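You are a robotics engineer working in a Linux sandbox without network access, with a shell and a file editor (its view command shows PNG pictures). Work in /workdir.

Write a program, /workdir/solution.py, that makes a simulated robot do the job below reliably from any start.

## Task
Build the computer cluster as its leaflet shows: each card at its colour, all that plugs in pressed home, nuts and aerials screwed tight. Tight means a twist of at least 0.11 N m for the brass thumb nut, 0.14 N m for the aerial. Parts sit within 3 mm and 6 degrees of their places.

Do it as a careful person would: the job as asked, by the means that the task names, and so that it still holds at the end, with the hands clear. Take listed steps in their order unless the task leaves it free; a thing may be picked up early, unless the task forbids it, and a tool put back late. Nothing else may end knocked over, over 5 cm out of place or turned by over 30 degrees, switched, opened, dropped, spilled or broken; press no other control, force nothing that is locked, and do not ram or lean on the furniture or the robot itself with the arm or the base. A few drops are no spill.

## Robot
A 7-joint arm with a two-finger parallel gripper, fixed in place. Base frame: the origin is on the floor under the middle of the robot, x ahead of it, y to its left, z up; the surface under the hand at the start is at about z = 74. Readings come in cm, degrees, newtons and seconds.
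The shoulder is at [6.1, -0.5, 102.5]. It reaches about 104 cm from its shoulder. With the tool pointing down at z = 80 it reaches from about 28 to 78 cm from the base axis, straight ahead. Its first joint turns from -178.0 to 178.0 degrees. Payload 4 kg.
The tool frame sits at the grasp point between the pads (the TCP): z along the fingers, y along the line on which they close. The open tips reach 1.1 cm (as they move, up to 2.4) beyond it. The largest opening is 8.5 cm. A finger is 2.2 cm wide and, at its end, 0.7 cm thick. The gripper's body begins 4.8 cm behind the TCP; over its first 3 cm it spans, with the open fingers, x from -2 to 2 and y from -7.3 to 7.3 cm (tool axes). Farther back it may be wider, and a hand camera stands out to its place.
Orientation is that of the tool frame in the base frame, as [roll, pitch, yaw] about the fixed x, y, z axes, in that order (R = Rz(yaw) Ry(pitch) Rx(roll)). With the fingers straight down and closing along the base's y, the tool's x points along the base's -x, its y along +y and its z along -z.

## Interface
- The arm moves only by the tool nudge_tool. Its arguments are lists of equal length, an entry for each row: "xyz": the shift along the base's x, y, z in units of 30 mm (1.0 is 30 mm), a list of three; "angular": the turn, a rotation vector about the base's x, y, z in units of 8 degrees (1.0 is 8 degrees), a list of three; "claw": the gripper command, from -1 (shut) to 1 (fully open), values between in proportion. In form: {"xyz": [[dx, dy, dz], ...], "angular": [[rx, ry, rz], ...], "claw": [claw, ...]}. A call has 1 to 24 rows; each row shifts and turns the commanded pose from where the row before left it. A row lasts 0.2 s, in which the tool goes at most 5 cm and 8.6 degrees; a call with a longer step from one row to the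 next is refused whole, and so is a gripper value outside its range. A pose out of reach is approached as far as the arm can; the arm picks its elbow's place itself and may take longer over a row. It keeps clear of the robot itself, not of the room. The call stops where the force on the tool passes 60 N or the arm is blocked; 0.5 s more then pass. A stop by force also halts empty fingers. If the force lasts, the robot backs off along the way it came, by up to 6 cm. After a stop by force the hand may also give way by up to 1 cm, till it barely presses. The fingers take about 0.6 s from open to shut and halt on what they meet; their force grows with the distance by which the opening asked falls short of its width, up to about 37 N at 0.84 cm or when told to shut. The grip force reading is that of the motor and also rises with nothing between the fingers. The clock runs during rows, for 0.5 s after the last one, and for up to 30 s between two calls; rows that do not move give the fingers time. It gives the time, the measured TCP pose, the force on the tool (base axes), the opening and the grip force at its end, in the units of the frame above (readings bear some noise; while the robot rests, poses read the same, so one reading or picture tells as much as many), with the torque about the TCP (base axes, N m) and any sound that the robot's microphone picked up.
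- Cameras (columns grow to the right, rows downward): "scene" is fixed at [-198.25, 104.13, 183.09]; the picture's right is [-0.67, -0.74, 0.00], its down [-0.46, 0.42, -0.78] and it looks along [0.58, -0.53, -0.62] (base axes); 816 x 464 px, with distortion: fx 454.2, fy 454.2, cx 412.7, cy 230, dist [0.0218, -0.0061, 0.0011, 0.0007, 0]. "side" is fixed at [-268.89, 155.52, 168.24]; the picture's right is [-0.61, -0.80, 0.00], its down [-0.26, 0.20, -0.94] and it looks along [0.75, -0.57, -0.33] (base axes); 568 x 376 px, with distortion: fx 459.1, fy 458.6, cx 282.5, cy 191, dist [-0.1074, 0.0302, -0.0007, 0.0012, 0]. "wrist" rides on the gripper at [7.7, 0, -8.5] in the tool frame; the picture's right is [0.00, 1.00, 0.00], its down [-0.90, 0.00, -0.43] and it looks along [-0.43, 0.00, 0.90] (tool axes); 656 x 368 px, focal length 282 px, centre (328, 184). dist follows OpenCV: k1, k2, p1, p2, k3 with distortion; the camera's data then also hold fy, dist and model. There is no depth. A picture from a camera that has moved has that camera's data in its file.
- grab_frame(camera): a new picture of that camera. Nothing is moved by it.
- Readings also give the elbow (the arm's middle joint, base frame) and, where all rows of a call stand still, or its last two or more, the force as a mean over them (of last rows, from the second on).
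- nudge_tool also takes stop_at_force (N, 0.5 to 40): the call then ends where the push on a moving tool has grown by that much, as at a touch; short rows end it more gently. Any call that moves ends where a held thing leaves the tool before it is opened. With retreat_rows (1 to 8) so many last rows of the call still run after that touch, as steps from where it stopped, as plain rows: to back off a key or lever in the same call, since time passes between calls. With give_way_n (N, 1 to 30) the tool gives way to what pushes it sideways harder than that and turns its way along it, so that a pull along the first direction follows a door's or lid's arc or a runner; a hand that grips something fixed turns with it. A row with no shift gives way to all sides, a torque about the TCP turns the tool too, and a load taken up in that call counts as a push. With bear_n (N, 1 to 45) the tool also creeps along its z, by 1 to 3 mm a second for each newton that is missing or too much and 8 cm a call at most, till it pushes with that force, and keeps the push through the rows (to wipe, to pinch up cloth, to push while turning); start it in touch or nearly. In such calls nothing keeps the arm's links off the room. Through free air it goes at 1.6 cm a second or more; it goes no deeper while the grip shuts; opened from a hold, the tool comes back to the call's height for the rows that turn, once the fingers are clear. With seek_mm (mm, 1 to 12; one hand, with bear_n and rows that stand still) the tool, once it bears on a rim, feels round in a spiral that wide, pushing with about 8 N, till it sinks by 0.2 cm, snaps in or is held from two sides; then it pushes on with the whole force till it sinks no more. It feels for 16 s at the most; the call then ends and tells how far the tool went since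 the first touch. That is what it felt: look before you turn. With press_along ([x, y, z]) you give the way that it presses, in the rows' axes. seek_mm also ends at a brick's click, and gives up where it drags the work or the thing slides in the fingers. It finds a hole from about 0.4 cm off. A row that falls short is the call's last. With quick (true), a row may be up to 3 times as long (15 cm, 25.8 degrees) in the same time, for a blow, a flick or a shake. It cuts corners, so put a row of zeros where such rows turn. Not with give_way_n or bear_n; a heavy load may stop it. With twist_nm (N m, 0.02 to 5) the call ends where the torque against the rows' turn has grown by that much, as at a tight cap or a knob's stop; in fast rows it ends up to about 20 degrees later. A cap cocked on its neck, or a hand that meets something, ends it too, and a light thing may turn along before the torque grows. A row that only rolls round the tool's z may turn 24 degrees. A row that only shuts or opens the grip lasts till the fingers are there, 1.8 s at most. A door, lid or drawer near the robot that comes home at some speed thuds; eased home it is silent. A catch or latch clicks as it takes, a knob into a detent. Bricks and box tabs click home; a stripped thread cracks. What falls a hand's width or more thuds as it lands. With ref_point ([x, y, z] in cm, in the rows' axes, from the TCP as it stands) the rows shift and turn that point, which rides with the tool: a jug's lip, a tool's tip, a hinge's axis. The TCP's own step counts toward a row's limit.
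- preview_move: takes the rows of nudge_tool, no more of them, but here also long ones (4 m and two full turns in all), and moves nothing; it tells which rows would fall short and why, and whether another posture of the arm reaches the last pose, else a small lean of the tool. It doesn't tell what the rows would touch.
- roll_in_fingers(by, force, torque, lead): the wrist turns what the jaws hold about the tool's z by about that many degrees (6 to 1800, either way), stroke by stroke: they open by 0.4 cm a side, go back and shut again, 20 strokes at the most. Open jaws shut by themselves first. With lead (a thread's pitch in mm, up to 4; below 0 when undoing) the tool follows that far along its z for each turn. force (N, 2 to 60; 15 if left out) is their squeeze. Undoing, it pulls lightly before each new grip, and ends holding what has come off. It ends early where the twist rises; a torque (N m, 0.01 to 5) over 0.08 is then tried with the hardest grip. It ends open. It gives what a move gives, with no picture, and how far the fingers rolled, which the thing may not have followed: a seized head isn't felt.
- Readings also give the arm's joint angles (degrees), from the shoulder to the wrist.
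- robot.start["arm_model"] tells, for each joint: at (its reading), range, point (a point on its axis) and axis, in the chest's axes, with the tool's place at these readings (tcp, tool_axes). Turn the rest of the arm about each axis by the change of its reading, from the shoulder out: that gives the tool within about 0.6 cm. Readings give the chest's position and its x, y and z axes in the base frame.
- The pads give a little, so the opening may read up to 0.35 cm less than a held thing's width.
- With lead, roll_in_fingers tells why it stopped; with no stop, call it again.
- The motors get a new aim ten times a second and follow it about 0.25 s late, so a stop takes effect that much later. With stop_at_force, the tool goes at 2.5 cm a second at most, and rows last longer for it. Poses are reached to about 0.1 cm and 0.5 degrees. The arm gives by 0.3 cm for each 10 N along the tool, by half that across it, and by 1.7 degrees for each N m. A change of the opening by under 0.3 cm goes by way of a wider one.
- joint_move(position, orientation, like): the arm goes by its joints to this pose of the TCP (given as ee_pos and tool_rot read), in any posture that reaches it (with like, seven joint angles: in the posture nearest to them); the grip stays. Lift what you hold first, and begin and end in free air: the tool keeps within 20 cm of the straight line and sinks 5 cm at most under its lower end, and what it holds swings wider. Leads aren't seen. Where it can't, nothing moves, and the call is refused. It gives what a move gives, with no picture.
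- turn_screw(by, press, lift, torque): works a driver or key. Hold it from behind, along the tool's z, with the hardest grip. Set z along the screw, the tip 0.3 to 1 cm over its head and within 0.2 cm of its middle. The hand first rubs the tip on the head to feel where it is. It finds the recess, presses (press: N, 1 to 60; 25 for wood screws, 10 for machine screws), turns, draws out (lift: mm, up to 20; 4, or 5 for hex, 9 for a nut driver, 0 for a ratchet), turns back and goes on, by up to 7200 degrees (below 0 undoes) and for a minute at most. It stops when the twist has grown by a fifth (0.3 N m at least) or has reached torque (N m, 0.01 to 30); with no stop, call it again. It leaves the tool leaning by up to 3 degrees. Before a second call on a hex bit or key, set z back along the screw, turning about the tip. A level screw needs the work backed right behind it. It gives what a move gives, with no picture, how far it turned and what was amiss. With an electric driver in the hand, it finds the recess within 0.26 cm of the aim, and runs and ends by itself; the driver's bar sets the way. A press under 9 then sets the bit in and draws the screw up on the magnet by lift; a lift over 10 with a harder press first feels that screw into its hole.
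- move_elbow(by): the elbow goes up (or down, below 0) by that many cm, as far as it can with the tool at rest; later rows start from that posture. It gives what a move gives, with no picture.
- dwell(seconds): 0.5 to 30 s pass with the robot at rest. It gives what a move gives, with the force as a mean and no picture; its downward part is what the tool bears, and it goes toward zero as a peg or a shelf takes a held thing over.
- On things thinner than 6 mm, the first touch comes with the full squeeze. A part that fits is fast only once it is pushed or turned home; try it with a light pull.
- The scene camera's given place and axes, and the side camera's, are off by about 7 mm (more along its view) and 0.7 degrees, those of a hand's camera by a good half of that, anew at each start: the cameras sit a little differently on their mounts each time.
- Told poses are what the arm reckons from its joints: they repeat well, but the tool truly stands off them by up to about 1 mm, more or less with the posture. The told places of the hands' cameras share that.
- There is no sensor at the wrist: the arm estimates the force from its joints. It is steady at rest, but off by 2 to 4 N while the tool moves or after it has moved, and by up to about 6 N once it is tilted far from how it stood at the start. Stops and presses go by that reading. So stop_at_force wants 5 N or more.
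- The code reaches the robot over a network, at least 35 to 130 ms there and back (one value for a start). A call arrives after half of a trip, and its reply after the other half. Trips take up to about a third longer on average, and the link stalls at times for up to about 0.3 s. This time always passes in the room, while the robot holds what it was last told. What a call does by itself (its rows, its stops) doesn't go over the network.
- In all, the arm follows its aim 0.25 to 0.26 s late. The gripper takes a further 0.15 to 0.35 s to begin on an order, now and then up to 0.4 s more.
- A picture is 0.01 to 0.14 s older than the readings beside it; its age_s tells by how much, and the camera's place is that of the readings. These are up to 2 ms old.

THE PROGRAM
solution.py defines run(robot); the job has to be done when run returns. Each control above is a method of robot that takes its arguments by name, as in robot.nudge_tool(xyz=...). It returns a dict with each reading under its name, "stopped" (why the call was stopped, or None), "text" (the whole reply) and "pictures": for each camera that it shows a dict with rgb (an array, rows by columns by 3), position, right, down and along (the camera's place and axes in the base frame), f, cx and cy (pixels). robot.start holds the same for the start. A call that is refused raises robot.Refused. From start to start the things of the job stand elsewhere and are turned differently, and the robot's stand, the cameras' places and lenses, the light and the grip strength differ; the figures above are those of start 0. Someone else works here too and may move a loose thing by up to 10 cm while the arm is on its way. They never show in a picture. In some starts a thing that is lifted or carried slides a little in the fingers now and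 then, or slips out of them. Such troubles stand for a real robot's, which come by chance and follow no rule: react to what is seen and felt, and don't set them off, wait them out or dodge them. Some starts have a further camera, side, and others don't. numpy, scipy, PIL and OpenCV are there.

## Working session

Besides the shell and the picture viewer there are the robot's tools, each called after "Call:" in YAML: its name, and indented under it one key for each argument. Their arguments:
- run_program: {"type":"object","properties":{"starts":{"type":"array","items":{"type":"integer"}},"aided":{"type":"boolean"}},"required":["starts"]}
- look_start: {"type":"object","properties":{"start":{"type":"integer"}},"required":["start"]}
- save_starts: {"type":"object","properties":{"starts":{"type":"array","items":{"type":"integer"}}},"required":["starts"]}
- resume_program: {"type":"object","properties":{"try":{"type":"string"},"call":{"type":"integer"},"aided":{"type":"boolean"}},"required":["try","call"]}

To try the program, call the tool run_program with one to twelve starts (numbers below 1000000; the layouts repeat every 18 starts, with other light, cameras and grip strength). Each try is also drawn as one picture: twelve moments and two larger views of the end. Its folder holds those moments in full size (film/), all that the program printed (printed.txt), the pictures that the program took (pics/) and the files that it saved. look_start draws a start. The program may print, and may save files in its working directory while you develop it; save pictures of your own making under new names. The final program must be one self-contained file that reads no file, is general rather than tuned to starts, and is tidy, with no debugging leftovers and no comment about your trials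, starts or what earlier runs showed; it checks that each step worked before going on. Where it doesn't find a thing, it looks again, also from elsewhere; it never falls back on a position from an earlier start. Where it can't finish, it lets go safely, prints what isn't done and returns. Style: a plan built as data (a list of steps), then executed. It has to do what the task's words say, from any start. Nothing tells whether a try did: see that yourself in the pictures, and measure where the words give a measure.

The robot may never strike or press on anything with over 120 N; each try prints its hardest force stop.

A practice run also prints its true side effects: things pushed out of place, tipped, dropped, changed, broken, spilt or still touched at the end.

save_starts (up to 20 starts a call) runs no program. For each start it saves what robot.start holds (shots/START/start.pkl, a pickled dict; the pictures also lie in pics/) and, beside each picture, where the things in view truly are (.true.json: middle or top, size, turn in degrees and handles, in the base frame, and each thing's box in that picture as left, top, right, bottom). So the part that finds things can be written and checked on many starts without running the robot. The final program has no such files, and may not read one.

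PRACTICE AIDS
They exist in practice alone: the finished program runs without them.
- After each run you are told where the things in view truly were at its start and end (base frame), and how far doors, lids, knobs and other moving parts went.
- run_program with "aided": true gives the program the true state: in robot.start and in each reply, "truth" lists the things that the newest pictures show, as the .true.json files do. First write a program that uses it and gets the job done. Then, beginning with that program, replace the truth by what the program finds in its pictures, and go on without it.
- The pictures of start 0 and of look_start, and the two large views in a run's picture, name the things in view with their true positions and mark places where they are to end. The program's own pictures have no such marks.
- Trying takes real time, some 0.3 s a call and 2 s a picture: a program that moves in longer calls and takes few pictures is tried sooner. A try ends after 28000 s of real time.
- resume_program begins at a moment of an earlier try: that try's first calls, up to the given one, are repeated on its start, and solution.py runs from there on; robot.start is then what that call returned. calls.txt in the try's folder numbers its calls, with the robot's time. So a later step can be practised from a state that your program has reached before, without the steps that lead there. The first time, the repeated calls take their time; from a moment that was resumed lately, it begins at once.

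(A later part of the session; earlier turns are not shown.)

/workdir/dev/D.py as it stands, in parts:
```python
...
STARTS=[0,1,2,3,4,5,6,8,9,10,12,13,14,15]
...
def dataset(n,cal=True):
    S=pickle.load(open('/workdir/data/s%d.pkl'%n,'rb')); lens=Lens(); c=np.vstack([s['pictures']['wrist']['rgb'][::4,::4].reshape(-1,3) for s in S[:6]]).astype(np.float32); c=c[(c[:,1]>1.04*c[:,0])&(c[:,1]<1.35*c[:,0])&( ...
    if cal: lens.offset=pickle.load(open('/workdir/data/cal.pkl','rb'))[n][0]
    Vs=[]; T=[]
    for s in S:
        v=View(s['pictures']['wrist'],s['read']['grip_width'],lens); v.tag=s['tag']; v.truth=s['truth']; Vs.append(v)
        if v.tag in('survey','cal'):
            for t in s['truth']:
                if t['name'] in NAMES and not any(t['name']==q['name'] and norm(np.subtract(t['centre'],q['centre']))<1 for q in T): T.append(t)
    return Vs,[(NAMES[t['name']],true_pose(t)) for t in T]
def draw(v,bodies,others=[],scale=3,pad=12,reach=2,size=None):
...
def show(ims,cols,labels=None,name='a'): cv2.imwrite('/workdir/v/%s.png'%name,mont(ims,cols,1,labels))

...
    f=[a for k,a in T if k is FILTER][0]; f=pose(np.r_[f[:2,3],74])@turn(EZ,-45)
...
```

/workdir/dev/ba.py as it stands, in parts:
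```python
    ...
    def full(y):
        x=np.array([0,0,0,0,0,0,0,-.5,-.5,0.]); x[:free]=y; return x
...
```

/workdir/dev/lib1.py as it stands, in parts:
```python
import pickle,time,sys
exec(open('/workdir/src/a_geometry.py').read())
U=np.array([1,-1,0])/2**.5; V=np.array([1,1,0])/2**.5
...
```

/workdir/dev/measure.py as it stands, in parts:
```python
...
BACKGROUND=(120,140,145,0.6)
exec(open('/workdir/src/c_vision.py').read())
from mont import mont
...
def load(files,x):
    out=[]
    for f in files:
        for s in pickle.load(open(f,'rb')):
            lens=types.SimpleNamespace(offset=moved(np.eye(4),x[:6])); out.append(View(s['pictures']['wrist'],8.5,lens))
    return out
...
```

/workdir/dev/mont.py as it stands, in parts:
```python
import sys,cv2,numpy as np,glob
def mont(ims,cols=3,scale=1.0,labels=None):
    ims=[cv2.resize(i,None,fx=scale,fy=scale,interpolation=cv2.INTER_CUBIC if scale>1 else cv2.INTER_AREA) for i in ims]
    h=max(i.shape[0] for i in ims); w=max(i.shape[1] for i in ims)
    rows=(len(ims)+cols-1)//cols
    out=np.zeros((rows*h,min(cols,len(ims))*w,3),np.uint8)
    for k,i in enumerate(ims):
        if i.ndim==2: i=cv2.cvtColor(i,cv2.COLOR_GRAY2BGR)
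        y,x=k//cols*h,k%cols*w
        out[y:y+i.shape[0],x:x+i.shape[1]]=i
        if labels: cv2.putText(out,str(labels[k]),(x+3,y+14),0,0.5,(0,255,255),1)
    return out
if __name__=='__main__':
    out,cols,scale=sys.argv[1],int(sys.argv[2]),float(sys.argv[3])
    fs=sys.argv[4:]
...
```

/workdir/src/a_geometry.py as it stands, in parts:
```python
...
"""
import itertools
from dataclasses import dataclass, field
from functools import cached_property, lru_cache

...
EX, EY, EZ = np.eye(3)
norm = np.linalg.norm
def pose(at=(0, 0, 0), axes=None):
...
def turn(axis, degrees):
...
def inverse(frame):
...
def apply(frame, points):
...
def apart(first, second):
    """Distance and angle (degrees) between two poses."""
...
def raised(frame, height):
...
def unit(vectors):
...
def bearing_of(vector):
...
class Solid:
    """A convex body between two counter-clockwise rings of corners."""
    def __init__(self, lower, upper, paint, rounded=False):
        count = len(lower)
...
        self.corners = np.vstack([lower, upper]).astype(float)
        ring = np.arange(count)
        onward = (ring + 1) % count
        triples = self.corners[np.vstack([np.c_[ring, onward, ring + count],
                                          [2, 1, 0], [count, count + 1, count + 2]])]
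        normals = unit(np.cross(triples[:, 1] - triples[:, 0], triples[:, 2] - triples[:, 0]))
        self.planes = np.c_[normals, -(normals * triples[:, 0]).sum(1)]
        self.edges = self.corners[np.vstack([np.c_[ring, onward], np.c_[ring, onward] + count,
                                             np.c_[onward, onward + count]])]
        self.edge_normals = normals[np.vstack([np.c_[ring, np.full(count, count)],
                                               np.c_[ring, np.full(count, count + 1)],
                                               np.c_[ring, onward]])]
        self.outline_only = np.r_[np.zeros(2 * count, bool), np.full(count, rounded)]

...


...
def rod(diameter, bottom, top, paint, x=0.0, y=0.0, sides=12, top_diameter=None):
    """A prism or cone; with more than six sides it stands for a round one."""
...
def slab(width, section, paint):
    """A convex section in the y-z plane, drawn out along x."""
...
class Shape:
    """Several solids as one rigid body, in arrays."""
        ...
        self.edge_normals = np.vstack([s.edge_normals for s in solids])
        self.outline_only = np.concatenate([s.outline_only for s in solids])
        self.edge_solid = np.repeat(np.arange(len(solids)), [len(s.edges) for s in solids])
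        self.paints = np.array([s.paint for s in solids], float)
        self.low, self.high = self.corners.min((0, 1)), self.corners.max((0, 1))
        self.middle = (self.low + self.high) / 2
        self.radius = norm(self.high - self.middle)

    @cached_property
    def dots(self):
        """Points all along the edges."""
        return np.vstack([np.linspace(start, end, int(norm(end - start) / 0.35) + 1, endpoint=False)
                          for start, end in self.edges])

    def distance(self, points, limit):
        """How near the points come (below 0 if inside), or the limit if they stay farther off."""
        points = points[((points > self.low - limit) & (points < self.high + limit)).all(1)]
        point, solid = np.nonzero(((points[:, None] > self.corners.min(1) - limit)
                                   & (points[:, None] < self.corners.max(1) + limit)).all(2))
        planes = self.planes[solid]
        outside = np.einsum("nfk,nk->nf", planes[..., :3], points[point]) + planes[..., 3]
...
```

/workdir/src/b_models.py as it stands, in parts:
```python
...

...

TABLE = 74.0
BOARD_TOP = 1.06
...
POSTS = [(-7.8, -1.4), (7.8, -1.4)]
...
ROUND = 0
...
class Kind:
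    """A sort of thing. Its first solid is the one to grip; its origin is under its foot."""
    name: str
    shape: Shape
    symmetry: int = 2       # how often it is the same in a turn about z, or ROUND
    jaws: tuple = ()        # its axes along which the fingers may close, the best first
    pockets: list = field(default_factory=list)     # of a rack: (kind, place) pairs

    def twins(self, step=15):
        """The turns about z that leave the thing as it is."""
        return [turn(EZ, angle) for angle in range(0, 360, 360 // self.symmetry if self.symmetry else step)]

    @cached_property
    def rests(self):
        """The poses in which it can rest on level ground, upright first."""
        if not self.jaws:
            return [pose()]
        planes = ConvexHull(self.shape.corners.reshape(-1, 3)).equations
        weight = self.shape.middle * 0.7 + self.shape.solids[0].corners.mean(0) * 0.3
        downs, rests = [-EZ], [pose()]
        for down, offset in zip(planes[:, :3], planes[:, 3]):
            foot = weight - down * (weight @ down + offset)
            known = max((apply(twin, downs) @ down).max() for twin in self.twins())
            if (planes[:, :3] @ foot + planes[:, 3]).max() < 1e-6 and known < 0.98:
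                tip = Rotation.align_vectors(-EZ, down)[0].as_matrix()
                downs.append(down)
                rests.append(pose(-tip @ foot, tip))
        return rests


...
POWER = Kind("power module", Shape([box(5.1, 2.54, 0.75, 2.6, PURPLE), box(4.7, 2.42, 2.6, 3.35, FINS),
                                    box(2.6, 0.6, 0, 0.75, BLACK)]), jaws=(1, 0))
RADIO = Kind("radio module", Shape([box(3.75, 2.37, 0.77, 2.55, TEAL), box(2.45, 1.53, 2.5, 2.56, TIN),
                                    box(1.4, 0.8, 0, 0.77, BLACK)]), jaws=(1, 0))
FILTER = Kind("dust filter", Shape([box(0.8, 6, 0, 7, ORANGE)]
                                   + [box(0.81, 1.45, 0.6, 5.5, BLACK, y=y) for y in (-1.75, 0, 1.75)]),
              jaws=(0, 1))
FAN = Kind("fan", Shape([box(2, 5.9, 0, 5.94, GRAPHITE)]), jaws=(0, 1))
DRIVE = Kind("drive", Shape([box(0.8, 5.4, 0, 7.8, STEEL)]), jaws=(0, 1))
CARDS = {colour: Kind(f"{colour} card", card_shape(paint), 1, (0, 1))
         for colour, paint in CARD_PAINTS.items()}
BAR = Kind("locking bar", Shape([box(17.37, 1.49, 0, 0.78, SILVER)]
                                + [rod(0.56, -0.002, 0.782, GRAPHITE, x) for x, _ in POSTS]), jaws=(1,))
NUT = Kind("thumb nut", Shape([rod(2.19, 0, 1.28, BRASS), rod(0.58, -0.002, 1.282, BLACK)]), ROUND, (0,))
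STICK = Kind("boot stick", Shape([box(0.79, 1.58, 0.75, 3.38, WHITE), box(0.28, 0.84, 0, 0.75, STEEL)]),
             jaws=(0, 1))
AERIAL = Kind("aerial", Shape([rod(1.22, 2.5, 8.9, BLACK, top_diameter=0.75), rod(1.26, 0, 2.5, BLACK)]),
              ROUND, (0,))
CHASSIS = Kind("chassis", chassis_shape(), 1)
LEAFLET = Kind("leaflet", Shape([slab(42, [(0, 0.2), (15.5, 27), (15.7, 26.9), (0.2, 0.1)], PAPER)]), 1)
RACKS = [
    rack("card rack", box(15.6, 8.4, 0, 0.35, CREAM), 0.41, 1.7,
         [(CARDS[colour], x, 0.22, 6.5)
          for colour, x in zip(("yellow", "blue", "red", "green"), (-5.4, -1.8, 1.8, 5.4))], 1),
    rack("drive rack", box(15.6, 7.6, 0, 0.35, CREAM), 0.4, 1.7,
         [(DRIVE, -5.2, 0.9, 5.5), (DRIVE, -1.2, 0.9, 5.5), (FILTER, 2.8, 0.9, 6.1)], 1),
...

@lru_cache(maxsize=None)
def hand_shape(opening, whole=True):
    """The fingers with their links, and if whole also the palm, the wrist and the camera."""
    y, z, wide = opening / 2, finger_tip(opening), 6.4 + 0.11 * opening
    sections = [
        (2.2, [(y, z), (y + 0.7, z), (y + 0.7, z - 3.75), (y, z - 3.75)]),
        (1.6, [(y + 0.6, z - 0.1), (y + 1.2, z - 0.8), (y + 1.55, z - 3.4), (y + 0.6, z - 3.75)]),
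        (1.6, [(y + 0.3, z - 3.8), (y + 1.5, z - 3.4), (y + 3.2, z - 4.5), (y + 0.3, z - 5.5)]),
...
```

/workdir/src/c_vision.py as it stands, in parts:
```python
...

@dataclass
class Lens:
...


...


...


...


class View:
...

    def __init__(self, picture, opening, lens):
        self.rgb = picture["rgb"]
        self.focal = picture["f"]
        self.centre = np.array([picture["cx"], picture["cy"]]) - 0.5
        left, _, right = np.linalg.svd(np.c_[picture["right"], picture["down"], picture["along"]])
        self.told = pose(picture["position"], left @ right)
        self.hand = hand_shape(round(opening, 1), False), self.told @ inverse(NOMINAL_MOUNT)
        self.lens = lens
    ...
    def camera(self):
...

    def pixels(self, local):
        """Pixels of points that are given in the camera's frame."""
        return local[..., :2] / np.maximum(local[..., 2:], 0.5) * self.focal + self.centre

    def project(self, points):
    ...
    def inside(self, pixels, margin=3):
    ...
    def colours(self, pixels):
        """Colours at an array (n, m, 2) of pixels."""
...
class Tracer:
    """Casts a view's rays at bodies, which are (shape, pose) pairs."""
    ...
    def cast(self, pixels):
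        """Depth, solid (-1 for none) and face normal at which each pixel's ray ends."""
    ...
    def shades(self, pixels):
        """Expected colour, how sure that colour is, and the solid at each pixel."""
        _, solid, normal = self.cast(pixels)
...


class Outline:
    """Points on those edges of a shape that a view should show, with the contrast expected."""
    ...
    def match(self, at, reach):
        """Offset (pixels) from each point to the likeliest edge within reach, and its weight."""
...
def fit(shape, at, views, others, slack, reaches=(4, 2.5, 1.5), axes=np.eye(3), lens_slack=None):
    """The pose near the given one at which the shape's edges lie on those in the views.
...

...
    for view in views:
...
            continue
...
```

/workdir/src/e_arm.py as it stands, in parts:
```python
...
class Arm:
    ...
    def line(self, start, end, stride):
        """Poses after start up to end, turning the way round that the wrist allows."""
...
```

```bash
cd /workdir && python - <<'E'
p='/workdir/src/b_models.py'
s=open(p).read()
a=s.index('# A paint is'); b=s.index('TABLE = ')
s=s[:a]+'''# A paint is a colour as seen from above, and how surely it shows as that.
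# The hand's paint only hides what is behind it.
MAT, HAND = (120, 140, 145, 0.6), (0, 0, 0, -1)
CREAM, WHITE, PAPER = (212, 206, 186, 1), (244, 246, 234, 1), (290, 280, 255, 0.3)
BOARD, BLACK, GRAPHITE = (66, 66, 65, 1), (37, 34, 30, 1), (80, 81, 79, 1)
SILVER, STEEL, FINS = (215, 215, 210, 0.5), (195, 198, 194, 0.3), (140, 136, 140, 0.2)
BRASS, ORANGE, TIN = (204, 165, 62, 0.7), (250, 150, 80, 1), (175, 165, 142, 0.6)
TEAL, PURPLE = (72, 180, 170, 1), (130, 96, 178, 1)
CARD_PAINTS = {"red": (235, 92, 78, 1), "yellow": (244, 210, 112, 1),
               "green": (90, 175, 116, 1), "blue": (90, 135, 219, 1)}

'''+s[b:]
s=s.replace('2.5, 2.56, STEEL','2.5, 2.56, TIN')
s=s.replace("rod(0.6, -0.002, 1.302, BLACK)","rod(0.58, -0.002, 1.282, BLACK)").replace("rod(2.2, 0, 1.3, BRASS)","rod(2.19, 0, 1.28, BRASS)")
open(p,'w').write(s)

p='/workdir/src/c_vision.py'
s=open(p).read()
s=s.replace('[BACKGROUND]','[MAT]')
s=s.replace('''        light = 0.5 + 0.5 * np.clip(normal @ self.up, -0.3, 1)
        return self.paints[solid, :3] * light[:, None], self.paints[solid, 3], solid
''','''        return shaded(self.paints[solid, :3], normal @ self.up[:, None]), self.paints[solid, 3], solid
''')
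s=s.replace('''class View:
    """A wrist picture with the told pose of its camera and the lens's offset from that."""
''','''@dataclass
class Lens:
    """How the wrist camera differs from what is told: its place on the mount and its colour cast."""
    offset: np.ndarray = field(default_factory=pose)
    gain: np.ndarray = field(default_factory=lambda: np.ones(3, np.float32))


def shaded(colour, upward):
    """The colour of a face whose normal points upward by so much."""
    dimming = 1 - np.clip(upward, -0.3, 1)
    return np.maximum(colour - dimming * (0.38 * colour + 25), 5)


def tone(colours):
    """Logarithmic brightness and chroma."""
    logs = np.log(colours + 15)
    brightness = logs @ np.full(3, 1 / 3, np.float32)
    return brightness, logs - brightness[..., None]


def likeness(colours, paint):
    """From 0 to 1, how well the colours pass for the paint in some light."""
    brightness, chroma = tone(colours)
    brightest, hue = tone(paint)
    darkest = tone(shaded(paint, 0))[0]
    hue = hue * np.clip((chroma * hue).sum(-1) / ((hue * hue).sum(-1) + 1e-6), 0.8, 2)[..., None]
    off_hue = norm(chroma - hue, axis=-1) / (0.035 + 0.15 * norm(hue, axis=-1) + 3 * np.exp(-brightness))
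    off_light = (brightness - np.clip(brightness, darkest - 0.3, brightest + 0.3)) / 0.2
    return np.exp(-(off_hue ** 2 + off_light ** 2) / 2)


class View:
    """A wrist picture, with the told pose of its camera and the fingers that show in it."""
''')
s=s.replace('''        self.smooth = cv2.GaussianBlur(self.rgb.astype(np.float32), (0, 0), 0.6)
''','')
s=s.replace('''    def pixels(self, local):''','''    @cached_property
    def smooth(self):
        return cv2.GaussianBlur(self.rgb * self.lens.gain, (0, 0), 0.6)

    def pixels(self, local):''')
s+='''

def resemblance(shape, at, views, others):
    """From 0 to 1, how well the views show the shape at that pose; and on how many points."""
    edges, weights, tints = [], [], []
    for view in views:
        outline = Outline(view, shape, at, others, 3)
        if len(outline.points) < 4:
            continue
        offsets, found = outline.match(at, 3)
        tolerance = max(1.0, 0.07 * view.focal / norm(view.camera[:3, 3] - at[:3, 3]))
        edges.extend(found * np.exp(-(offsets / tolerance) ** 2 / 2))
        weights.extend(outline.weight)
        rim = view.project(apply(at, outline.points))
        grid = np.stack(np.meshgrid(*np.linspace(rim.min(0), rim.max(0), 18)[1:-1].T), -1).reshape(-1, 2)
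        solid = Tracer(view, [(shape, at)] + others).cast(grid)[1]
        own = (solid >= 0) & (solid < len(shape.solids))
        tints.extend(likeness(view.colours(grid[None])[0, own], shape.paints[solid[own], :3]))
    if not tints:
        return 0.0, 0
    return sum(edges) / sum(weights) * min(1, np.mean(tints) / 0.6), len(edges)
'''
open(p,'w').write(s)
p='/workdir/src/a_geometry.py'
s=open(p).read()
s=s.replace('''        self.paint = paint
''','''        self.paint, self.rounded = paint, rounded
''',1)
s=s.replace('''np.full(count, rounded)]
''','''np.full(count, rounded)]

    def placed(self, at):
        return Solid(*np.split(apply(at, self.corners), 2), self.paint, self.rounded)
''',1)
open(p,'w').write(s)
E
cat > src/d_search.py <<'E'

# ---------------------------------------------------------------- searching the table

def best_views(shape, at, views, others, count=4):
    """The views that show the shape largest and least hidden."""
    points = apply(at, np.vstack([shape.solids[0].corners, shape.middle]) * 0.7 + shape.middle * 0.3)
    merits = []
    for view in views:
        local = apply(inverse(view.camera), points)
        pixels = view.pixels(local)
        shown = view.inside(pixels) & (local[:, 2] > 2)
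        if shown.any():
            shown &= Tracer(view, others).cast(pixels)[0] > local[:, 2] - 0.3
        merits.append(shown.mean() ** 2 / norm(local[-1]))
    return [views[k] for k in np.argsort(merits)[::-1][:count] if merits[k] > 0]


class TableMap:
    """Looks at a patch of the table from several views at once, for things not yet known."""
    CELL = 0.4

    def __init__(self, views, bodies, low, high):
        self.views, self.low = views, np.asarray(low, float)
        self.size = tuple(int(cells) for cells in (high - self.low) / self.CELL)
        self.free = [self.unexplained(view, bodies) for view in views]
        self.tinted, self.layers = {}, {}

    @staticmethod
    def unexplained(view, bodies):
        """The pixels that neither the hand nor a known body covers."""
        mask = np.ones(view.rgb.shape[:2], np.float32)
        for shape, at in bodies + [view.hand]:
            for corners in apply(inverse(view.camera) @ at, shape.corners):
                if corners[:, 2].max() > 1:
                    cv2.fillConvexPoly(mask, cv2.convexHull(view.pixels(corners).astype(np.int32)), 0)
        return cv2.erode(mask, np.ones((5, 5)))

    def layer(self, paint, height):
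        """For each cell at that height, how much like the paint it looks."""
        if paint not in self.tinted:
            self.tinted[paint] = [
                cv2.blur(np.dstack([likeness(view.smooth, np.float32(paint[:3])) * free, free]), (3, 3))
                for view, free in zip(self.views, self.free)]
        if (paint, height) not in self.layers:
            total = 0
            plane = np.array([[self.CELL, 0, self.low[0]], [0, self.CELL, self.low[1]], [0, 0, height], EZ])
            for view, image in zip(self.views, self.tinted[paint]):
                lens = np.c_[EX * view.focal, EY * view.focal, [*view.centre, 1]]
                total = total + cv2.warpPerspective(image, lens @ (inverse(view.camera) @ plane)[:3], self.size,
                                                    flags=cv2.INTER_LINEAR | cv2.WARP_INVERSE_MAP)
            self.layers[paint, height] = (total[..., 0] + 0.1) / (total[..., 1] + 0.7)
        return self.layers[paint, height]

    @staticmethod
    def template(shape, rest):
        """Points on the shape as seen from above and round it, each with a paint and a weight."""
        shape = Shape([solid.placed(rest) for solid in shape.solids])
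        spots = shape.low + (shape.high - shape.low) * (np.arange(1, 60)[:, None] * [0.7549, 0.5698, 0] % 1)
        slope = shape.planes[..., 2] + 1e-9
        heights = -(np.einsum("sfk,nk->nsf", shape.planes[..., :2], spots[:, :2]) + shape.planes[..., 3]) / slope
        tops = np.where(slope > 0, heights, np.inf).min(2)
        tops[tops < np.where(slope < 0, heights, -np.inf).max(2)] = -np.inf
        spots[:, 2] = tops.max(1) - 0.15
        inner = [(spot, shape.solids[k].paint) for spot, k in zip(spots, tops.argmax(1)) if spot[2] > -np.inf]
        corners = shape.corners.reshape(-1, 3)
        ring = corners[ConvexHull(corners[:, :2]).vertices]
        sides = np.roll(ring, -1, 0) - ring
        ends = np.r_[0, np.cumsum(norm(sides[:, :2], axis=1))]
        share, side = np.modf(np.interp((np.arange(24) + 0.5) * ends[-1] / 24, ends, np.arange(len(ends))))
        side = side.astype(int)
        outer = ring[side] + share[:, None] * sides[side] + 0.8 * unit(np.cross(sides[side], EZ))
        outer[:, 2] = [min(inner, key=lambda s: norm(s[0][:2] - spot[:2]))[0][2] for spot in outer]
        return ([(spot, paint, 1 / len(inner)) for spot, paint in inner]
                + [(spot, shape.solids[0].paint, -1 / len(outer)) for spot in outer])

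    def candidates(self, shape, rest, symmetry, count):
        """The likeliest poses of a shape that rests so, each with its score."""
        template = self.template(shape, rest)
        spots = np.array([spot for spot, _, _ in template])
        radius = norm(spots[:, :2], axis=1).max()
        edge = int(radius / self.CELL) + 2
        layers = [np.pad(self.layer(paint, round(spot[2] * 3) / 3), edge, constant_values=0.14) * weight
                  for spot, paint, weight in template]
        yaws = np.arange(0, 360 / symmetry, 5 if radius > 5 else 15) if symmetry else [0]
        best, best_yaw = np.zeros((2,) + self.size[::-1], np.float32)
        for yaw in yaws:
            score = np.zeros_like(best)
            for layer, (x, y, _) in zip(layers, np.rint(apply(turn(EZ, yaw), spots) / self.CELL).astype(int) + edge):
                score += layer[y:y + self.size[1], x:x + self.size[0]]
            best_yaw[score > best] = yaw
            best = np.maximum(best, score)
        found = []
        while len(found) < count and best.max() > 0.1:
            _, score, _, (x, y) = cv2.minMaxLoc(best)
            found.append((score, pose([*(self.low + np.array([x, y]) * self.CELL), 0]) @ turn(EZ, best_yaw[y, x])))
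            cv2.circle(best, (x, y), int(0.6 * radius / self.CELL) + 1, 0, -1)
        return found


def search(table_map, kind, rests, others, shape=None):
    """The poses at which the views show a thing of that kind, with their scores, the best first."""
    shape = shape or kind.shape
    guesses = [(score, at, rest) for rest in rests for score, at in
               table_map.candidates(shape, rest, kind.symmetry if abs(rest[2, 2]) > 0.99 else 1, 5)]
    guesses.sort(key=lambda guess: -guess[0])
    found = []
    for rank, (_, at, rest) in enumerate(guesses[:5 + 2 * len(rests)]):
        views = best_views(shape, at @ rest, table_map.views, others)
        yaws = (0, 180) if kind.symmetry == 1 or abs(rest[2, 2]) < 0.99 else (0,)
        if rank < len(rests) and shape.radius < 6 and kind.symmetry:
            yaws = [yaw + more for yaw in yaws for more in (0, 45, 90, 135)]
        for yaw in yaws if views else ():
            fitted = fit(shape, at @ turn(EZ, yaw) @ rest, views, others, (2, 2, 0.03, 0.3, 0.3, 30), (7, 5, 3, 2))
            score, points = resemblance(shape, fitted, views, others)
            found.append((score * points / (points + 15), fitted))
    return sorted(found, key=lambda entry: -entry[0])
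E
cd dev; python - <<'E'
s=open('D.py').read()
s=s.replace("lens=types.SimpleNamespace(offset=pose())","lens=Lens(); c=np.vstack([s['pictures']['wrist']['rgb'][::4,::4].reshape(-1,3) for s in S[:6]]).astype(np.float32); c=c[(c[:,1]>1.04*c[:,0])&(c[:,1]<1.35*c[:,0])&(c[:,1]>70)]; lens.gain=np.float32(MAT[:3])/np.median(c,0)")
s+='''
def full_truth(n,T):
    cal=pickle.load(open('/workdir/data/cal.pkl','rb')); tr=[a for k,a in T if k is CHASSIS][0]; T=[(k,pose(cal[n][1][:3,3]-tr[:3,3])@a) for k,a in T]
    f=[a for k,a in T if k is FILTER][0]; f=pose(np.r_[f[:2,3],74])@turn(EZ,-45)
    return T+[(RACKS[k],f@pose((x-29.3,y-8.58,0))) for k,(x,y) in enumerate(((-26.53,6.53),(26.5,8.58),(-26.53,-13),(31,-1.98),(26.5,-13.03)))]
def err(k,a,T):
    L=[(norm(apply(a,k.shape.middle)-apply(b,k.shape.middle)),min(apart(a@t,b)[1] for t in k.twins(2))) for q,b in T if q is k]
    return min(L) if L else (-1,-1)
'''
open('D.py','w').write(s)
E
cat > t7.py <<'E'
from D import *
for n in [int(a) for a in sys.argv[1:]] or STARTS:
    Vs,T=dataset(n); T=full_truth(n,T); vs=[v for v in Vs if v.tag in('survey','cal')]; B=[]; line=[]; t0=time.time()
    for k in [CHASSIS,LEAFLET]+RACKS+[FAN,POWER,RADIO,BAR,NUT,NUT]:
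        t=time.time(); M=TableMap(vs[:6] if k is CHASSIS else vs,B,(-15,-25),(110,105))
        sh=Shape(k.shape.solids+[s.placed(p) for q,p in k.pockets if q not in(POWER,RADIO) for s in q.shape.solids])
        F=search(M,k,[raised(r,74) for r in k.rests],B,sh)
        if not F: line.append(k.name+' NONE'); continue
        a=F[0][1]; e=err(k,a,T); mid=lambda a:apply(a,k.shape.middle)
        other=max([s for s,b in F if norm(mid(a)-mid(b))>2.5]+[0]); alt=max([s for s,b in F if norm(mid(a)-mid(b))<2.5 and err(k,b,[(k,a)])[1]>20]+[0])
        line.append('%s %.2f/%.2f/%.2f%s'%(k.name[:7],F[0][0],alt,other,' BAD(%.1f,%d)'%e if e[0]>.3 or e[1]>4 else '')+(' (%.0f %.0f %.0f)'%(a[:3,3]@U-T[-1][1][:3,3]@U+26.5,a[:3,3]@V-T[-1][1][:3,3]@V-13,bearing_of(a[:3,0])) if k is LEAFLET else ''))
        B.append((sh,a))
    print(n,'%.0fs'%(time.time()-t0),' | '.join(line),flush=True)
E
python -c "
from D import *
for k in (POWER,RADIO,FILTER,FAN,DRIVE,CARDS['red'],BAR,NUT,STICK,AERIAL): print(k.name,[np.round(-r[2,:3],2).tolist() for r in k.rests])
"; (python t7.py 0 1 2 > /tmp/o1 2>&1 & python t7.py 3 4 5 > /tmp/o2 2>&1; wait; cat /tmp/o1 /tmp/o2)
```

```text
power module [[-0.0, -0.0, -1.0], [-0.0, -0.61, -0.79], [-1.0, -0.0, -0.0], [-0.0, -1.0, -0.0], [0.0, -0.0, 1.0]]
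radio module [[-0.0, -0.0, -1.0], [-0.0, -1.0, -0.0], [1.0, -0.0, -0.0], [-0.0, -0.7, -0.71], [-0.55, -0.0, -0.84], [0.0, -0.0, 1.0]]
dust filter [[-0.0, -0.0, -1.0], [0.0, 1.0, -0.0], [0.0, -0.0, 1.0], [-1.0, -0.0, -0.0]]
fan [[-0.0, -0.0, -1.0], [-0.0, -1.0, -0.0], [1.0, -0.0, -0.0], [0.0, -0.0, 1.0]]
drive [[-0.0, -0.0, -1.0], [-0.0, -1.0, -0.0], [1.0, -0.0, -0.0], [0.0, -0.0, 1.0]]
red card [[-0.0, -0.0, -1.0], [-0.0, -0.38, -0.93], [-0.0, -1.0, -0.0], [-0.0, -0.0, 1.0], [-0.99, -0.0, -0.1], [1.0, -0.0, -0.0], [0.0, 1.0, -0.0]]
locking bar [[-0.0, -0.0, -1.0], [-0.0, -1.0, -0.0], [1.0, -0.0, -0.0], [0.0, -0.0, 1.0]]
thumb nut [[-0.0, -0.0, -1.0], [-0.97, 0.26, -0.0], [0.0, -0.0, 1.0]]
boot stick [[-0.0, -0.0, -1.0], [-0.0, -1.0, -0.0], [1.0, -0.0, -0.0], [0.0, -0.0, 1.0]]
aerial [[-0.0, -0.0, -1.0], [-0.71, -0.71, 0.04], [0.0, -0.0, 1.0]]
0 42s chassis 0.74/0.49/0.17 | leaflet 0.25/0.00/0.11 (38 -23 135) | card ra 0.56/0.29/0.16 | drive r 0.69/0.25/0.23 | stick r 0.65/0.00/0.30 | aerial  0.74/0.00/0.19 | module  0.73/0.60/0.30 | fan 0.70/0.70/0.22 BAD(0.0,89) | power m 0.32/0.17/0.15 BAD(0.4,38) | radio m 0.52/0.30/0.07 | locking 0.59/0.59/0.50 BAD(0.0,179) | thumb n 0.59/0.59/0.57 | thumb n 0.57/0.57/0.33
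1 42s chassis 0.77/0.51/0.19 | leaflet 0.54/0.00/0.05 (-1 21 -31) | card ra 0.60/0.32/0.16 | drive r 0.70/0.19/0.29 | stick r 0.68/0.00/0.30 | aerial  0.71/0.00/0.13 | module  0.74/0.58/0.29 | fan 0.68/0.67/0.39 BAD(0.1,90) | power m 0.26/0.16/0.14 BAD(0.4,38) | radio m 0.26/0.25/0.10 BAD(1.5,68) | locking 0.76/0.76/0.44 | thumb n 0.55/0.55/0.41 | thumb n 0.41/0.41/0.21 BAD(0.1,179)
2 43s chassis 0.79/0.54/0.20 | leaflet 0.09/0.00/0.08 (29 -11 136) | card ra 0.63/0.32/0.18 | drive r 0.73/0.23/0.29 | stick r 0.71/0.00/0.42 | aerial  0.78/0.00/0.25 | module  0.34/0.32/0.32 BAD(51.8,177) | fan 0.63/0.63/0.27 | power m 0.60/0.42/0.13 | radio m 0.53/0.34/0.21 | locking 0.79/0.79/0.55 BAD(0.0,179) | thumb n 0.63/0.63/0.43 | thumb n 0.43/0.43/0.33 BAD(0.1,179)
3 42s chassis 0.75/0.50/0.17 | leaflet 0.19/0.00/0.12 (-2 21 -26) | card ra 0.58/0.30/0.18 | drive r 0.70/0.24/0.20 | stick r 0.68/0.00/0.30 | aerial  0.74/0.00/0.28 | module  0.75/0.60/0.38 | fan 0.62/0.62/0.12 BAD(0.1,179) | power m 0.34/0.18/0.13 BAD(0.5,42) | radio m 0.51/0.26/0.07 | locking 0.75/0.75/0.48 BAD(0.1,179) | thumb n 0.61/0.61/0.55 BAD(0.0,179) | thumb n 0.55/0.55/0.31 BAD(7.3,179)
4 46s chassis 0.72/0.41/0.08 | leaflet 0.14/0.00/0.10 (27 -23 135) | card ra 0.58/0.27/0.17 | drive r 0.69/0.22/0.29 | stick r 0.65/0.00/0.30 | aerial  0.75/0.00/0.18 | module  0.69/0.56/0.30 | fan 0.53/0.53/0.16 BAD(0.1,89) | power m 0.18/0.11/0.12 BAD(0.5,90) | radio m 0.55/0.32/0.04 | locking 0.58/0.58/0.40 BAD(0.1,179) | thumb n 0.63/0.63/0.58 BAD(0.2,179) | thumb n 0.58/0.58/0.43 BAD(0.1,179)
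5 45s chassis 0.63/0.40/0.14 | leaflet 0.12/0.00/0.07 (-2 17 20) | card ra 0.50/0.35/0.16 | drive r 0.56/0.17/0.11 | stick r 0.61/0.00/0.29 | aerial  0.61/0.00/0.28 | module  0.65/0.54/0.28 | fan 0.19/0.19/0.14 BAD(104.6,179) | power m 0.09/0.06/0.06 BAD(1.4,96) | radio m 0.43/0.28/0.10 | locking 0.66/0.66/0.40 | thumb n 0.47/0.47/0.47 | thumb n 0.47/0.47/0.18
```

```bash
cd /workdir && python - <<'E'
p='/workdir/src/b_models.py'
s=open(p).read()
s=s.replace('''    pockets: list = field''','''    alike: tuple = ()       # other directions that may point down, with the thing as good as upright
    pockets: list = field''')
s=s.replace("downs, rests = [-EZ], [pose()]","downs, rests = [-EZ, *self.alike], [pose()]")
s=s.replace("GRAPHITE)]), jaws=(0, 1))","GRAPHITE)]), jaws=(0, 1), alike=(EY, EZ))")
s=s.replace("for x, _ in POSTS]), jaws=(1,))","for x, _ in POSTS]),\n           jaws=(1,), alike=(EZ,))")
s=s.replace("1.282, BLACK)]), ROUND, (0,))","1.282, BLACK)]),\n           ROUND, (0,), alike=(EZ,))")
s=s.replace('''LEAFLET = Kind("leaflet", Shape([slab(42, [(0, 0.2), (15.5, 27), (15.7, 26.9), (0.2, 0.1)], PAPER)]), 1)''','''LEAFLET = Kind("leaflet", Shape([solid.placed(turn(EX, -30)) for solid in (
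    box(42, 0.2, 0.3, 31, PAPER), box(11.2, 0.22, 1.4, 8.2, BOARD, x=12.5))]), 1)''')
open(p,'w').write(s)
p='/workdir/src/c_vision.py'
s=open(p).read()
s=s.replace('''class View:''','''@lru_cache(maxsize=None)
def likeness_table(paint):
    """The likeness of 64 x 64 x 64 colours to a paint."""
    return likeness(np.float32(np.mgrid[:64, :64, :64].reshape(3, -1).T * 5), np.float32(paint[:3]))


class View:''')
s=s.replace('''    def pixels(self, local):''','''    @cached_property
    def colour_index(self):
        return np.int32(np.minimum(np.rint(self.smooth / 5), 63) @ np.float32([64 * 64, 64, 1]))

    def pixels(self, local):''')
open(p,'w').write(s)
p='/workdir/src/d_search.py'
s=open(p).read()
s=s.replace("np.dstack([likeness(view.smooth, np.float32(paint[:3])) * free, free])","cv2.merge([likeness_table(paint)[view.colour_index] * free, free])")
open(p,'w').write(s)
E
cd dev; cat > t8.py <<'E'
from D import *
ims=[]
for n in (0,4,5):
    Vs,T=dataset(n); T=full_truth(n,T); vs=[v for v in Vs if v.tag in('survey','cal')]
    for k,a in T:
        if k not in(POWER,): continue
        B=[(q.shape,b) for q,b in T if b is not a]; bv=best_views(k.shape,a,vs,B); a=fit(k.shape,a,bv,B,(1,1,.03,.3,.3,10))
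        print(n,resemblance(k.shape,a,bv,B),[round(resemblance(k.shape,a,[v],B)[0],2) for v in bv])
        M=TableMap(vs,B,(-15,-25),(110,105)); print([(round(s,2),np.round(err(k,raised(b,74),T),1).tolist()) for s,b in M.candidates(k.shape,pose((0,0,74)),2,5)])
        ims+=[draw(v,[(k.shape,a)],B,size=(300,220)) for v in bv]
show(ims,4)
E
rm -f ../v/a.png; python t8.py
```

```text
0 (np.float64(0.5579827960237854), 345) [np.float64(0.56), np.float64(0.56), np.float64(0.58), np.float64(0.52)]Traceback (most recent call last):
  File "/workdir/dev/t8.py", line 9, in <module>
    M=TableMap(vs,B,(-15,-25),(110,105)); print([(round(s,2),np.round(err(k,raised(b,74),T),1).tolist()) for s,b in M.candidates(k.shape,pose((0,0,74)),2,5)])
                                                                                                                    ~~~~~~~~~~~~^^^^^^^^^^^^^^^^^^^^^^^^^^^^
  File "/workdir/src/d_search.py", line 82, in candidates
    layers = [np.pad(self.layer(paint, round(spot[2] * 3) / 3), edge, constant_values=0.14) * weight
                     ~~~~~~~~~~^^^^^^^^^^^^^^^^^^^^^^^^^^^^^^^
  File "/workdir/src/d_search.py", line 42, in layer
    cv2.blur(cv2.merge([likeness_table(paint)[view.colour_index] * free, free]), (3, 3))
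             ~~~~~~~~~^^^^^^^^^^^^^^^^^^^^^^^^^^^^^^^^^^^^^^^^^^^^^^^^^^^^^^^^^
cv2.error: OpenCV(4.12.0) /io/opencv/modules/core/src/merge.dispatch.cpp:130: error: (-215:Assertion failed) mv[i].size == mv[0].size && mv[i].depth() == depth in function 'merge'
```

View /workdir/v/a.png

```text
The path /workdir/v/a.png does not exist. Please provide a valid path.
```

```bash
cd /workdir && python - <<'E'
p='/workdir/src/c_vision.py'
s=open(p).read()
s=s.replace("return likeness(np.float32(np.mgrid[:64, :64, :64].reshape(3, -1).T * 5), np.float32(paint[:3]))","return np.float32(likeness(np.mgrid[:64, :64, :64].reshape(3, -1).T * 5, np.array(paint[:3])))")
open(p,'w').write(s)
E
cd dev; python t8.py
```

```text
0 (np.float64(0.5579827960237854), 345) [np.float64(0.56), np.float64(0.56), np.float64(0.58), np.float64(0.52)]
[(0.57, [87.1, 39.0]), (0.57, [88.1, 39.0]), (0.57, [90.4, 66.0]), (0.56, [100.6, 51.0]), (0.56, [86.1, 39.0])]
4 (np.float64(0.3860274091316051), 293) [np.float64(0.39), np.float64(0.44), np.float64(0.4), np.float64(0.26)]
[(0.65, [89.5, 70.0]), (0.63, [88.0, 35.0]), (0.63, [92.1, 70.0]), (0.63, [93.1, 55.0]), (0.62, [91.6, 55.0])]
5 (np.float64(0.4417054032759133), 447) [np.float64(0.45), np.float64(0.41), np.float64(0.45), np.float64(0.46)]
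[(0.63, [73.3, 68.0]), (0.63, [74.4, 22.0]), (0.63, [70.2, 68.0]), (0.63, [75.5, 37.0]), (0.63, [71.1, 7.0])]
```

View /workdir/v/a.png

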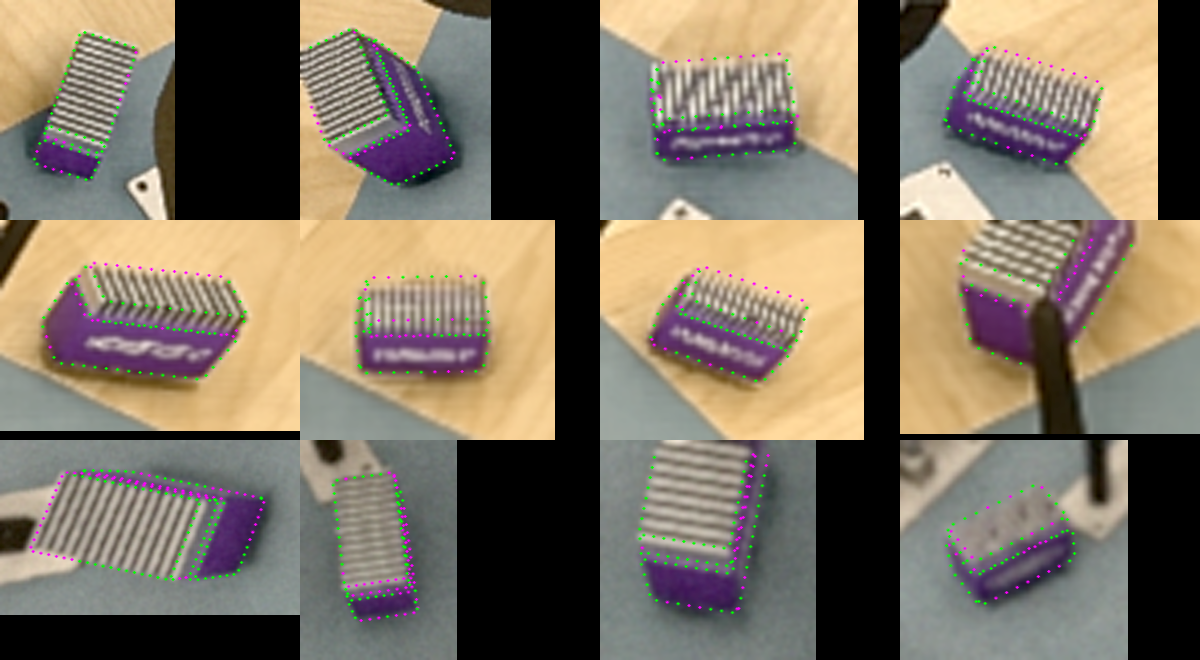

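```bash
cd /workdir && python - <<'E'
p='/workdir/src/d_search.py'
s=open(p).read()
a=s.index('    @staticmethod\n    def template'); b=s.index('    def candidates')
s=s[:a]+s[b:]
s=s.replace('''class TableMap:''','''def ring_round(points, margin, height, count=20):
    """Evenly spaced points round the given ones, as seen from above."""
    ring = points[ConvexHull(points[:, :2]).vertices] * [1, 1, 0] + EZ * height
    sides = np.roll(ring, -1, 0) - ring
    ends = np.r_[0, np.cumsum(norm(sides, axis=1))]
    share, side = np.modf(np.interp((np.arange(count) + 0.5) * ends[-1] / count, ends, np.arange(len(ends))))
    side = side.astype(int)
    return ring[side] + share[:, None] * sides[side] + margin * unit(np.cross(sides[side], EZ))


def template(shape, rest):
    """Points on and round a resting shape, each with a paint and a weight for or against it."""
    shape = Shape([solid.placed(rest) for solid in shape.solids])
    spots = shape.low + (shape.high - shape.low) * (np.arange(1, 45)[:, None] * [0.7549, 0.5698, 0] % 1)
    slope = shape.planes[..., 2] + 1e-9
    heights = -(np.einsum("sfk,nk->nsf", shape.planes[..., :2], spots[:, :2]) + shape.planes[..., 3]) / slope
    tops = np.where(slope > 0, heights, np.inf).min(2)
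    tops[tops < np.where(slope < 0, heights, -np.inf).max(2)] = -np.inf
    spots[:, 2] = tops.max(1) - 0.15
    on_top = [(spot, shape.solids[k].paint) for spot, k in zip(spots, tops.argmax(1)) if spot[2] > -np.inf]
    top_paint = statistics.mode(paint for _, paint in on_top)
    top_height = np.median([spot[2] for spot, _ in on_top])
    main, corners = shape.solids[0], shape.corners.reshape(-1, 3)
    points = [(spot, paint, 1 / len(on_top)) for spot, paint in on_top]
    for ring, paint, weight in (
            (ring_round(corners, 0.8, top_height), top_paint, -1),
            (ring_round(main.corners, -0.3, main.corners[:, 2].min() + 0.3), main.paint, 0.7),
            (ring_round(corners, 1.5, TABLE, 12), MAT, 0.5), (ring_round(corners, 1.5, TABLE, 12), WOOD, 0.5)):
        points += [(spot, paint, weight / len(ring)) for spot in ring]
    return points


class TableMap:''')
s=s.replace('''        template = self.template(shape, rest)
        spots = np.array([spot for spot, _, _ in template])''','''        points = template(shape, rest)
        spots = np.array([spot for spot, _, _ in points])''').replace("for spot, paint, weight in template]","for spot, paint, weight in points]").replace("best.max() > 0.1","best.max() > 0.55")
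open(p,'w').write(s)
p='/workdir/src/b_models.py'
s=open(p).read()
s=s.replace("MAT, HAND = (120, 140, 145, 0.6), (0, 0, 0, -1)","MAT, WOOD, HAND = (120, 140, 145, 0.6), (206, 176, 128, 0.6), (0, 0, 0, -1)")
open(p,'w').write(s)
p='/workdir/src/a_geometry.py'
s=open(p).read()
s=s.replace("import itertools\n","import itertools\nimport statistics\n")
open(p,'w').write(s)
E
cd dev; (python t7.py 0 1 2 6 8 9 10 > /tmp/o1 2>&1 & python t7.py 3 4 5 12 13 14 15 > /tmp/o2 2>&1; wait; cat /tmp/o1 /tmp/o2)
```

```text
0 35s chassis 0.74/0.49/0.14 | leaflet 0.16/0.00/0.07 (41 -23 134) | card ra 0.56/0.29/0.16 | drive r 0.69/0.25/0.25 | stick r 0.65/0.00/0.30 | aerial  0.74/0.00/0.15 | module  0.73/0.60/0.30 | fan 0.70/0.27/0.19 | power m 0.54/0.28/0.17 | radio m 0.52/0.34/0.09 | locking 0.59/0.27/0.46 | thumb n 0.59/0.31/0.57 | thumb n 0.57/0.31/0.08
1 32s chassis 0.77/0.51/0.14 | leaflet 0.81/0.18/0.22 (-1 21 -31) | card ra 0.60/0.32/0.15 | drive r 0.70/0.19/0.29 | stick r 0.68/0.00/0.36 | aerial  0.71/0.00/0.10 | module  0.74/0.58/0.29 | fan 0.67/0.24/0.33 | power m 0.51/0.30/0.17 | radio m 0.56/0.36/0.09 | locking 0.76/0.45/0.44 | thumb n 0.55/0.32/0.43 | thumb n 0.43/0.22/0.17
2 32s chassis 0.79/0.54/0.15 | leaflet 0.43/0.00/0.34 (-2 24 -49) | card ra 0.63/0.32/0.18 | drive r 0.73/0.23/0.29 | stick r 0.71/0.00/0.42 | aerial  0.78/0.00/0.18 | module  0.76/0.60/0.30 | fan 0.62/0.13/0.36 | power m 0.59/0.46/0.17 | radio m 0.53/0.33/0.08 | locking 0.79/0.46/0.55 | thumb n 0.63/0.38/0.43 | thumb n 0.48/0.00/0.43
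6 31s chassis 0.76/0.51/0.14 | leaflet 0.53/0.00/0.17 (2 25 -43) | card ra 0.57/0.27/0.18 | drive r 0.67/0.21/0.13 | stick r 0.62/0.00/0.23 | aerial  0.75/0.00/0.13 | module  0.74/0.59/0.29 | fan 0.50/0.11/0.14 | power m 0.52/0.31/0.09 | radio m 0.55/0.35/0.10 | locking 0.76/0.34/0.46 | thumb n 0.61/0.30/0.37 | thumb n 0.58/0.31/0.37
8 35s chassis 0.80/0.56/0.21 | leaflet 0.60/0.00/0.25 (-6 17 -49) | card ra 0.62/0.31/0.16 | drive r 0.73/0.24/0.16 | stick r 0.71/0.00/0.32 | aerial  0.71/0.00/0.15 | module  0.79/0.63/0.34 | fan 0.68/0.13/0.30 | power m 0.56/0.38/0.23 | radio m 0.61/0.36/0.08 | locking 0.80/0.34/0.43 | thumb n 0.63/0.31/0.60 | thumb n 0.60/0.37/0.14
9 35s chassis 0.77/0.48/0.13 | leaflet 0.39/0.00/0.25 (2 25 -35) | card ra 0.54/0.26/0.14 | drive r 0.67/0.22/0.21 | stick r 0.63/0.00/0.30 | aerial  0.76/0.00/0.18 | module  0.75/0.62/0.33 | fan 0.54/0.25/0.11 | power m 0.49/0.30/0.17 | radio m 0.54/0.29/0.07 | locking 0.78/0.35/0.48 | thumb n 0.64/0.32/0.60 | thumb n 0.60/0.34/0.44
10 33s chassis 0.79/0.54/0.15 | leaflet 0.82/0.23/0.28 (4 18 -43) | card ra 0.56/0.21/0.18 | drive r 0.71/0.24/0.19 | stick r 0.70/0.00/0.32 | aerial  0.77/0.00/0.18 | module  0.75/0.64/0.36 | fan 0.43/0.22/0.18 | power m 0.57/0.31/0.19 | radio m 0.60/0.32/0.08 | locking 0.77/0.32/0.58 | thumb n 0.66/0.38/0.61 | thumb n 0.61/0.32/0.10
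3 33s chassis 0.77/0.50/0.14 | leaflet 0.80/0.00/0.39 (-2 22 -26) | card ra 0.58/0.30/0.18 | drive r 0.70/0.23/0.28 | stick r 0.68/0.00/0.30 | aerial  0.74/0.00/0.21 | module  0.75/0.60/0.29 | fan 0.62/0.16/0.14 | power m 0.56/0.37/0.18 | radio m 0.51/0.26/0.05 | locking 0.75/0.47/0.51 | thumb n 0.61/0.32/0.55 | thumb n 0.55/0.30/0.17 BAD(7.3,0)
4 31s chassis 0.72/0.41/0.09 | leaflet 0.09/0.04/0.07 (27 -23 134) | card ra 0.58/0.27/0.17 | drive r 0.69/0.22/0.26 | stick r 0.65/0.00/0.28 | aerial  0.75/0.00/0.18 | module  0.69/0.56/0.30 | fan 0.52/0.10/0.30 | power m 0.37/0.23/0.10 | radio m 0.55/0.33/0.05 | locking 0.58/0.32/0.41 | thumb n 0.63/0.32/0.58 | thumb n 0.58/0.33/0.43
5 32s chassis 0.63/0.40/0.10 | leaflet 0.19/0.00/0.17 (-11 54 -100) | card ra 0.46/0.23/0.16 | drive r 0.56/0.17/0.21 | stick r 0.61/0.00/0.30 | aerial  0.61/0.00/0.21 | module  0.65/0.54/0.28 | fan 0.37/0.00/0.34 BAD(126.9,59) | power m 0.39/0.25/0.07 | radio m 0.43/0.31/0.02 | locking 0.66/0.40/0.40 | thumb n 0.47/0.28/0.46 | thumb n 0.46/0.28/0.27
12 33s chassis 0.66/0.46/0.09 | leaflet 0.42/0.00/0.31 (8 20 -51) | card ra 0.53/0.26/0.13 | drive r 0.60/0.19/0.25 | stick r 0.60/0.00/0.32 | aerial  0.65/0.00/0.13 | module  0.68/0.54/0.29 | fan 0.48/0.08/0.14 | power m 0.45/0.28/0.18 | radio m 0.48/0.27/0.06 | locking 0.65/0.19/0.41 | thumb n 0.53/0.31/0.46 | thumb n 0.49/0.28/0.46
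13 34s chassis 0.71/0.48/0.16 | leaflet 0.55/0.16/0.19 (-4 22 -60) | card ra 0.55/0.30/0.15 | drive r 0.64/0.21/0.11 | stick r 0.63/0.00/0.34 | aerial  0.72/0.00/0.11 | module  0.70/0.56/0.30 | fan 0.62/0.14/0.16 | power m 0.42/0.24/0.11 | radio m 0.52/0.34/0.07 | locking 0.72/0.40/0.45 | thumb n 0.49/0.33/0.46 | thumb n 0.56/0.00/0.46
14 34s chassis 0.66/0.46/0.10 | leaflet 0.75/0.15/0.29 (-6 22 -42) | card ra 0.52/0.25/0.14 | drive r 0.60/0.21/0.25 | stick r 0.60/0.00/0.30 | aerial  0.64/0.00/0.17 | module  0.68/0.55/0.30 | fan 0.46/0.09/0.15 | power m 0.27/0.13/0.06 | radio m 0.52/0.33/0.05 | locking 0.72/0.29/0.44 | thumb n 0.53/0.31/0.50 | thumb n 0.50/0.24/0.21
15 34s chassis 0.77/0.52/0.12 | leaflet 0.23/0.00/0.19 (-6 33 -46) | card ra 0.59/0.30/0.16 | drive r 0.69/0.22/0.24 | stick r 0.67/0.00/0.33 | aerial  0.74/0.00/0.17 | module  0.75/0.60/0.30 | fan 0.29/0.16/0.16 | power m 0.54/0.32/0.18 | radio m 0.59/0.37/0.08 | locking 0.69/0.34/0.45 | thumb n 0.60/0.35/0.58 | thumb n 0.58/0.28/0.15
```

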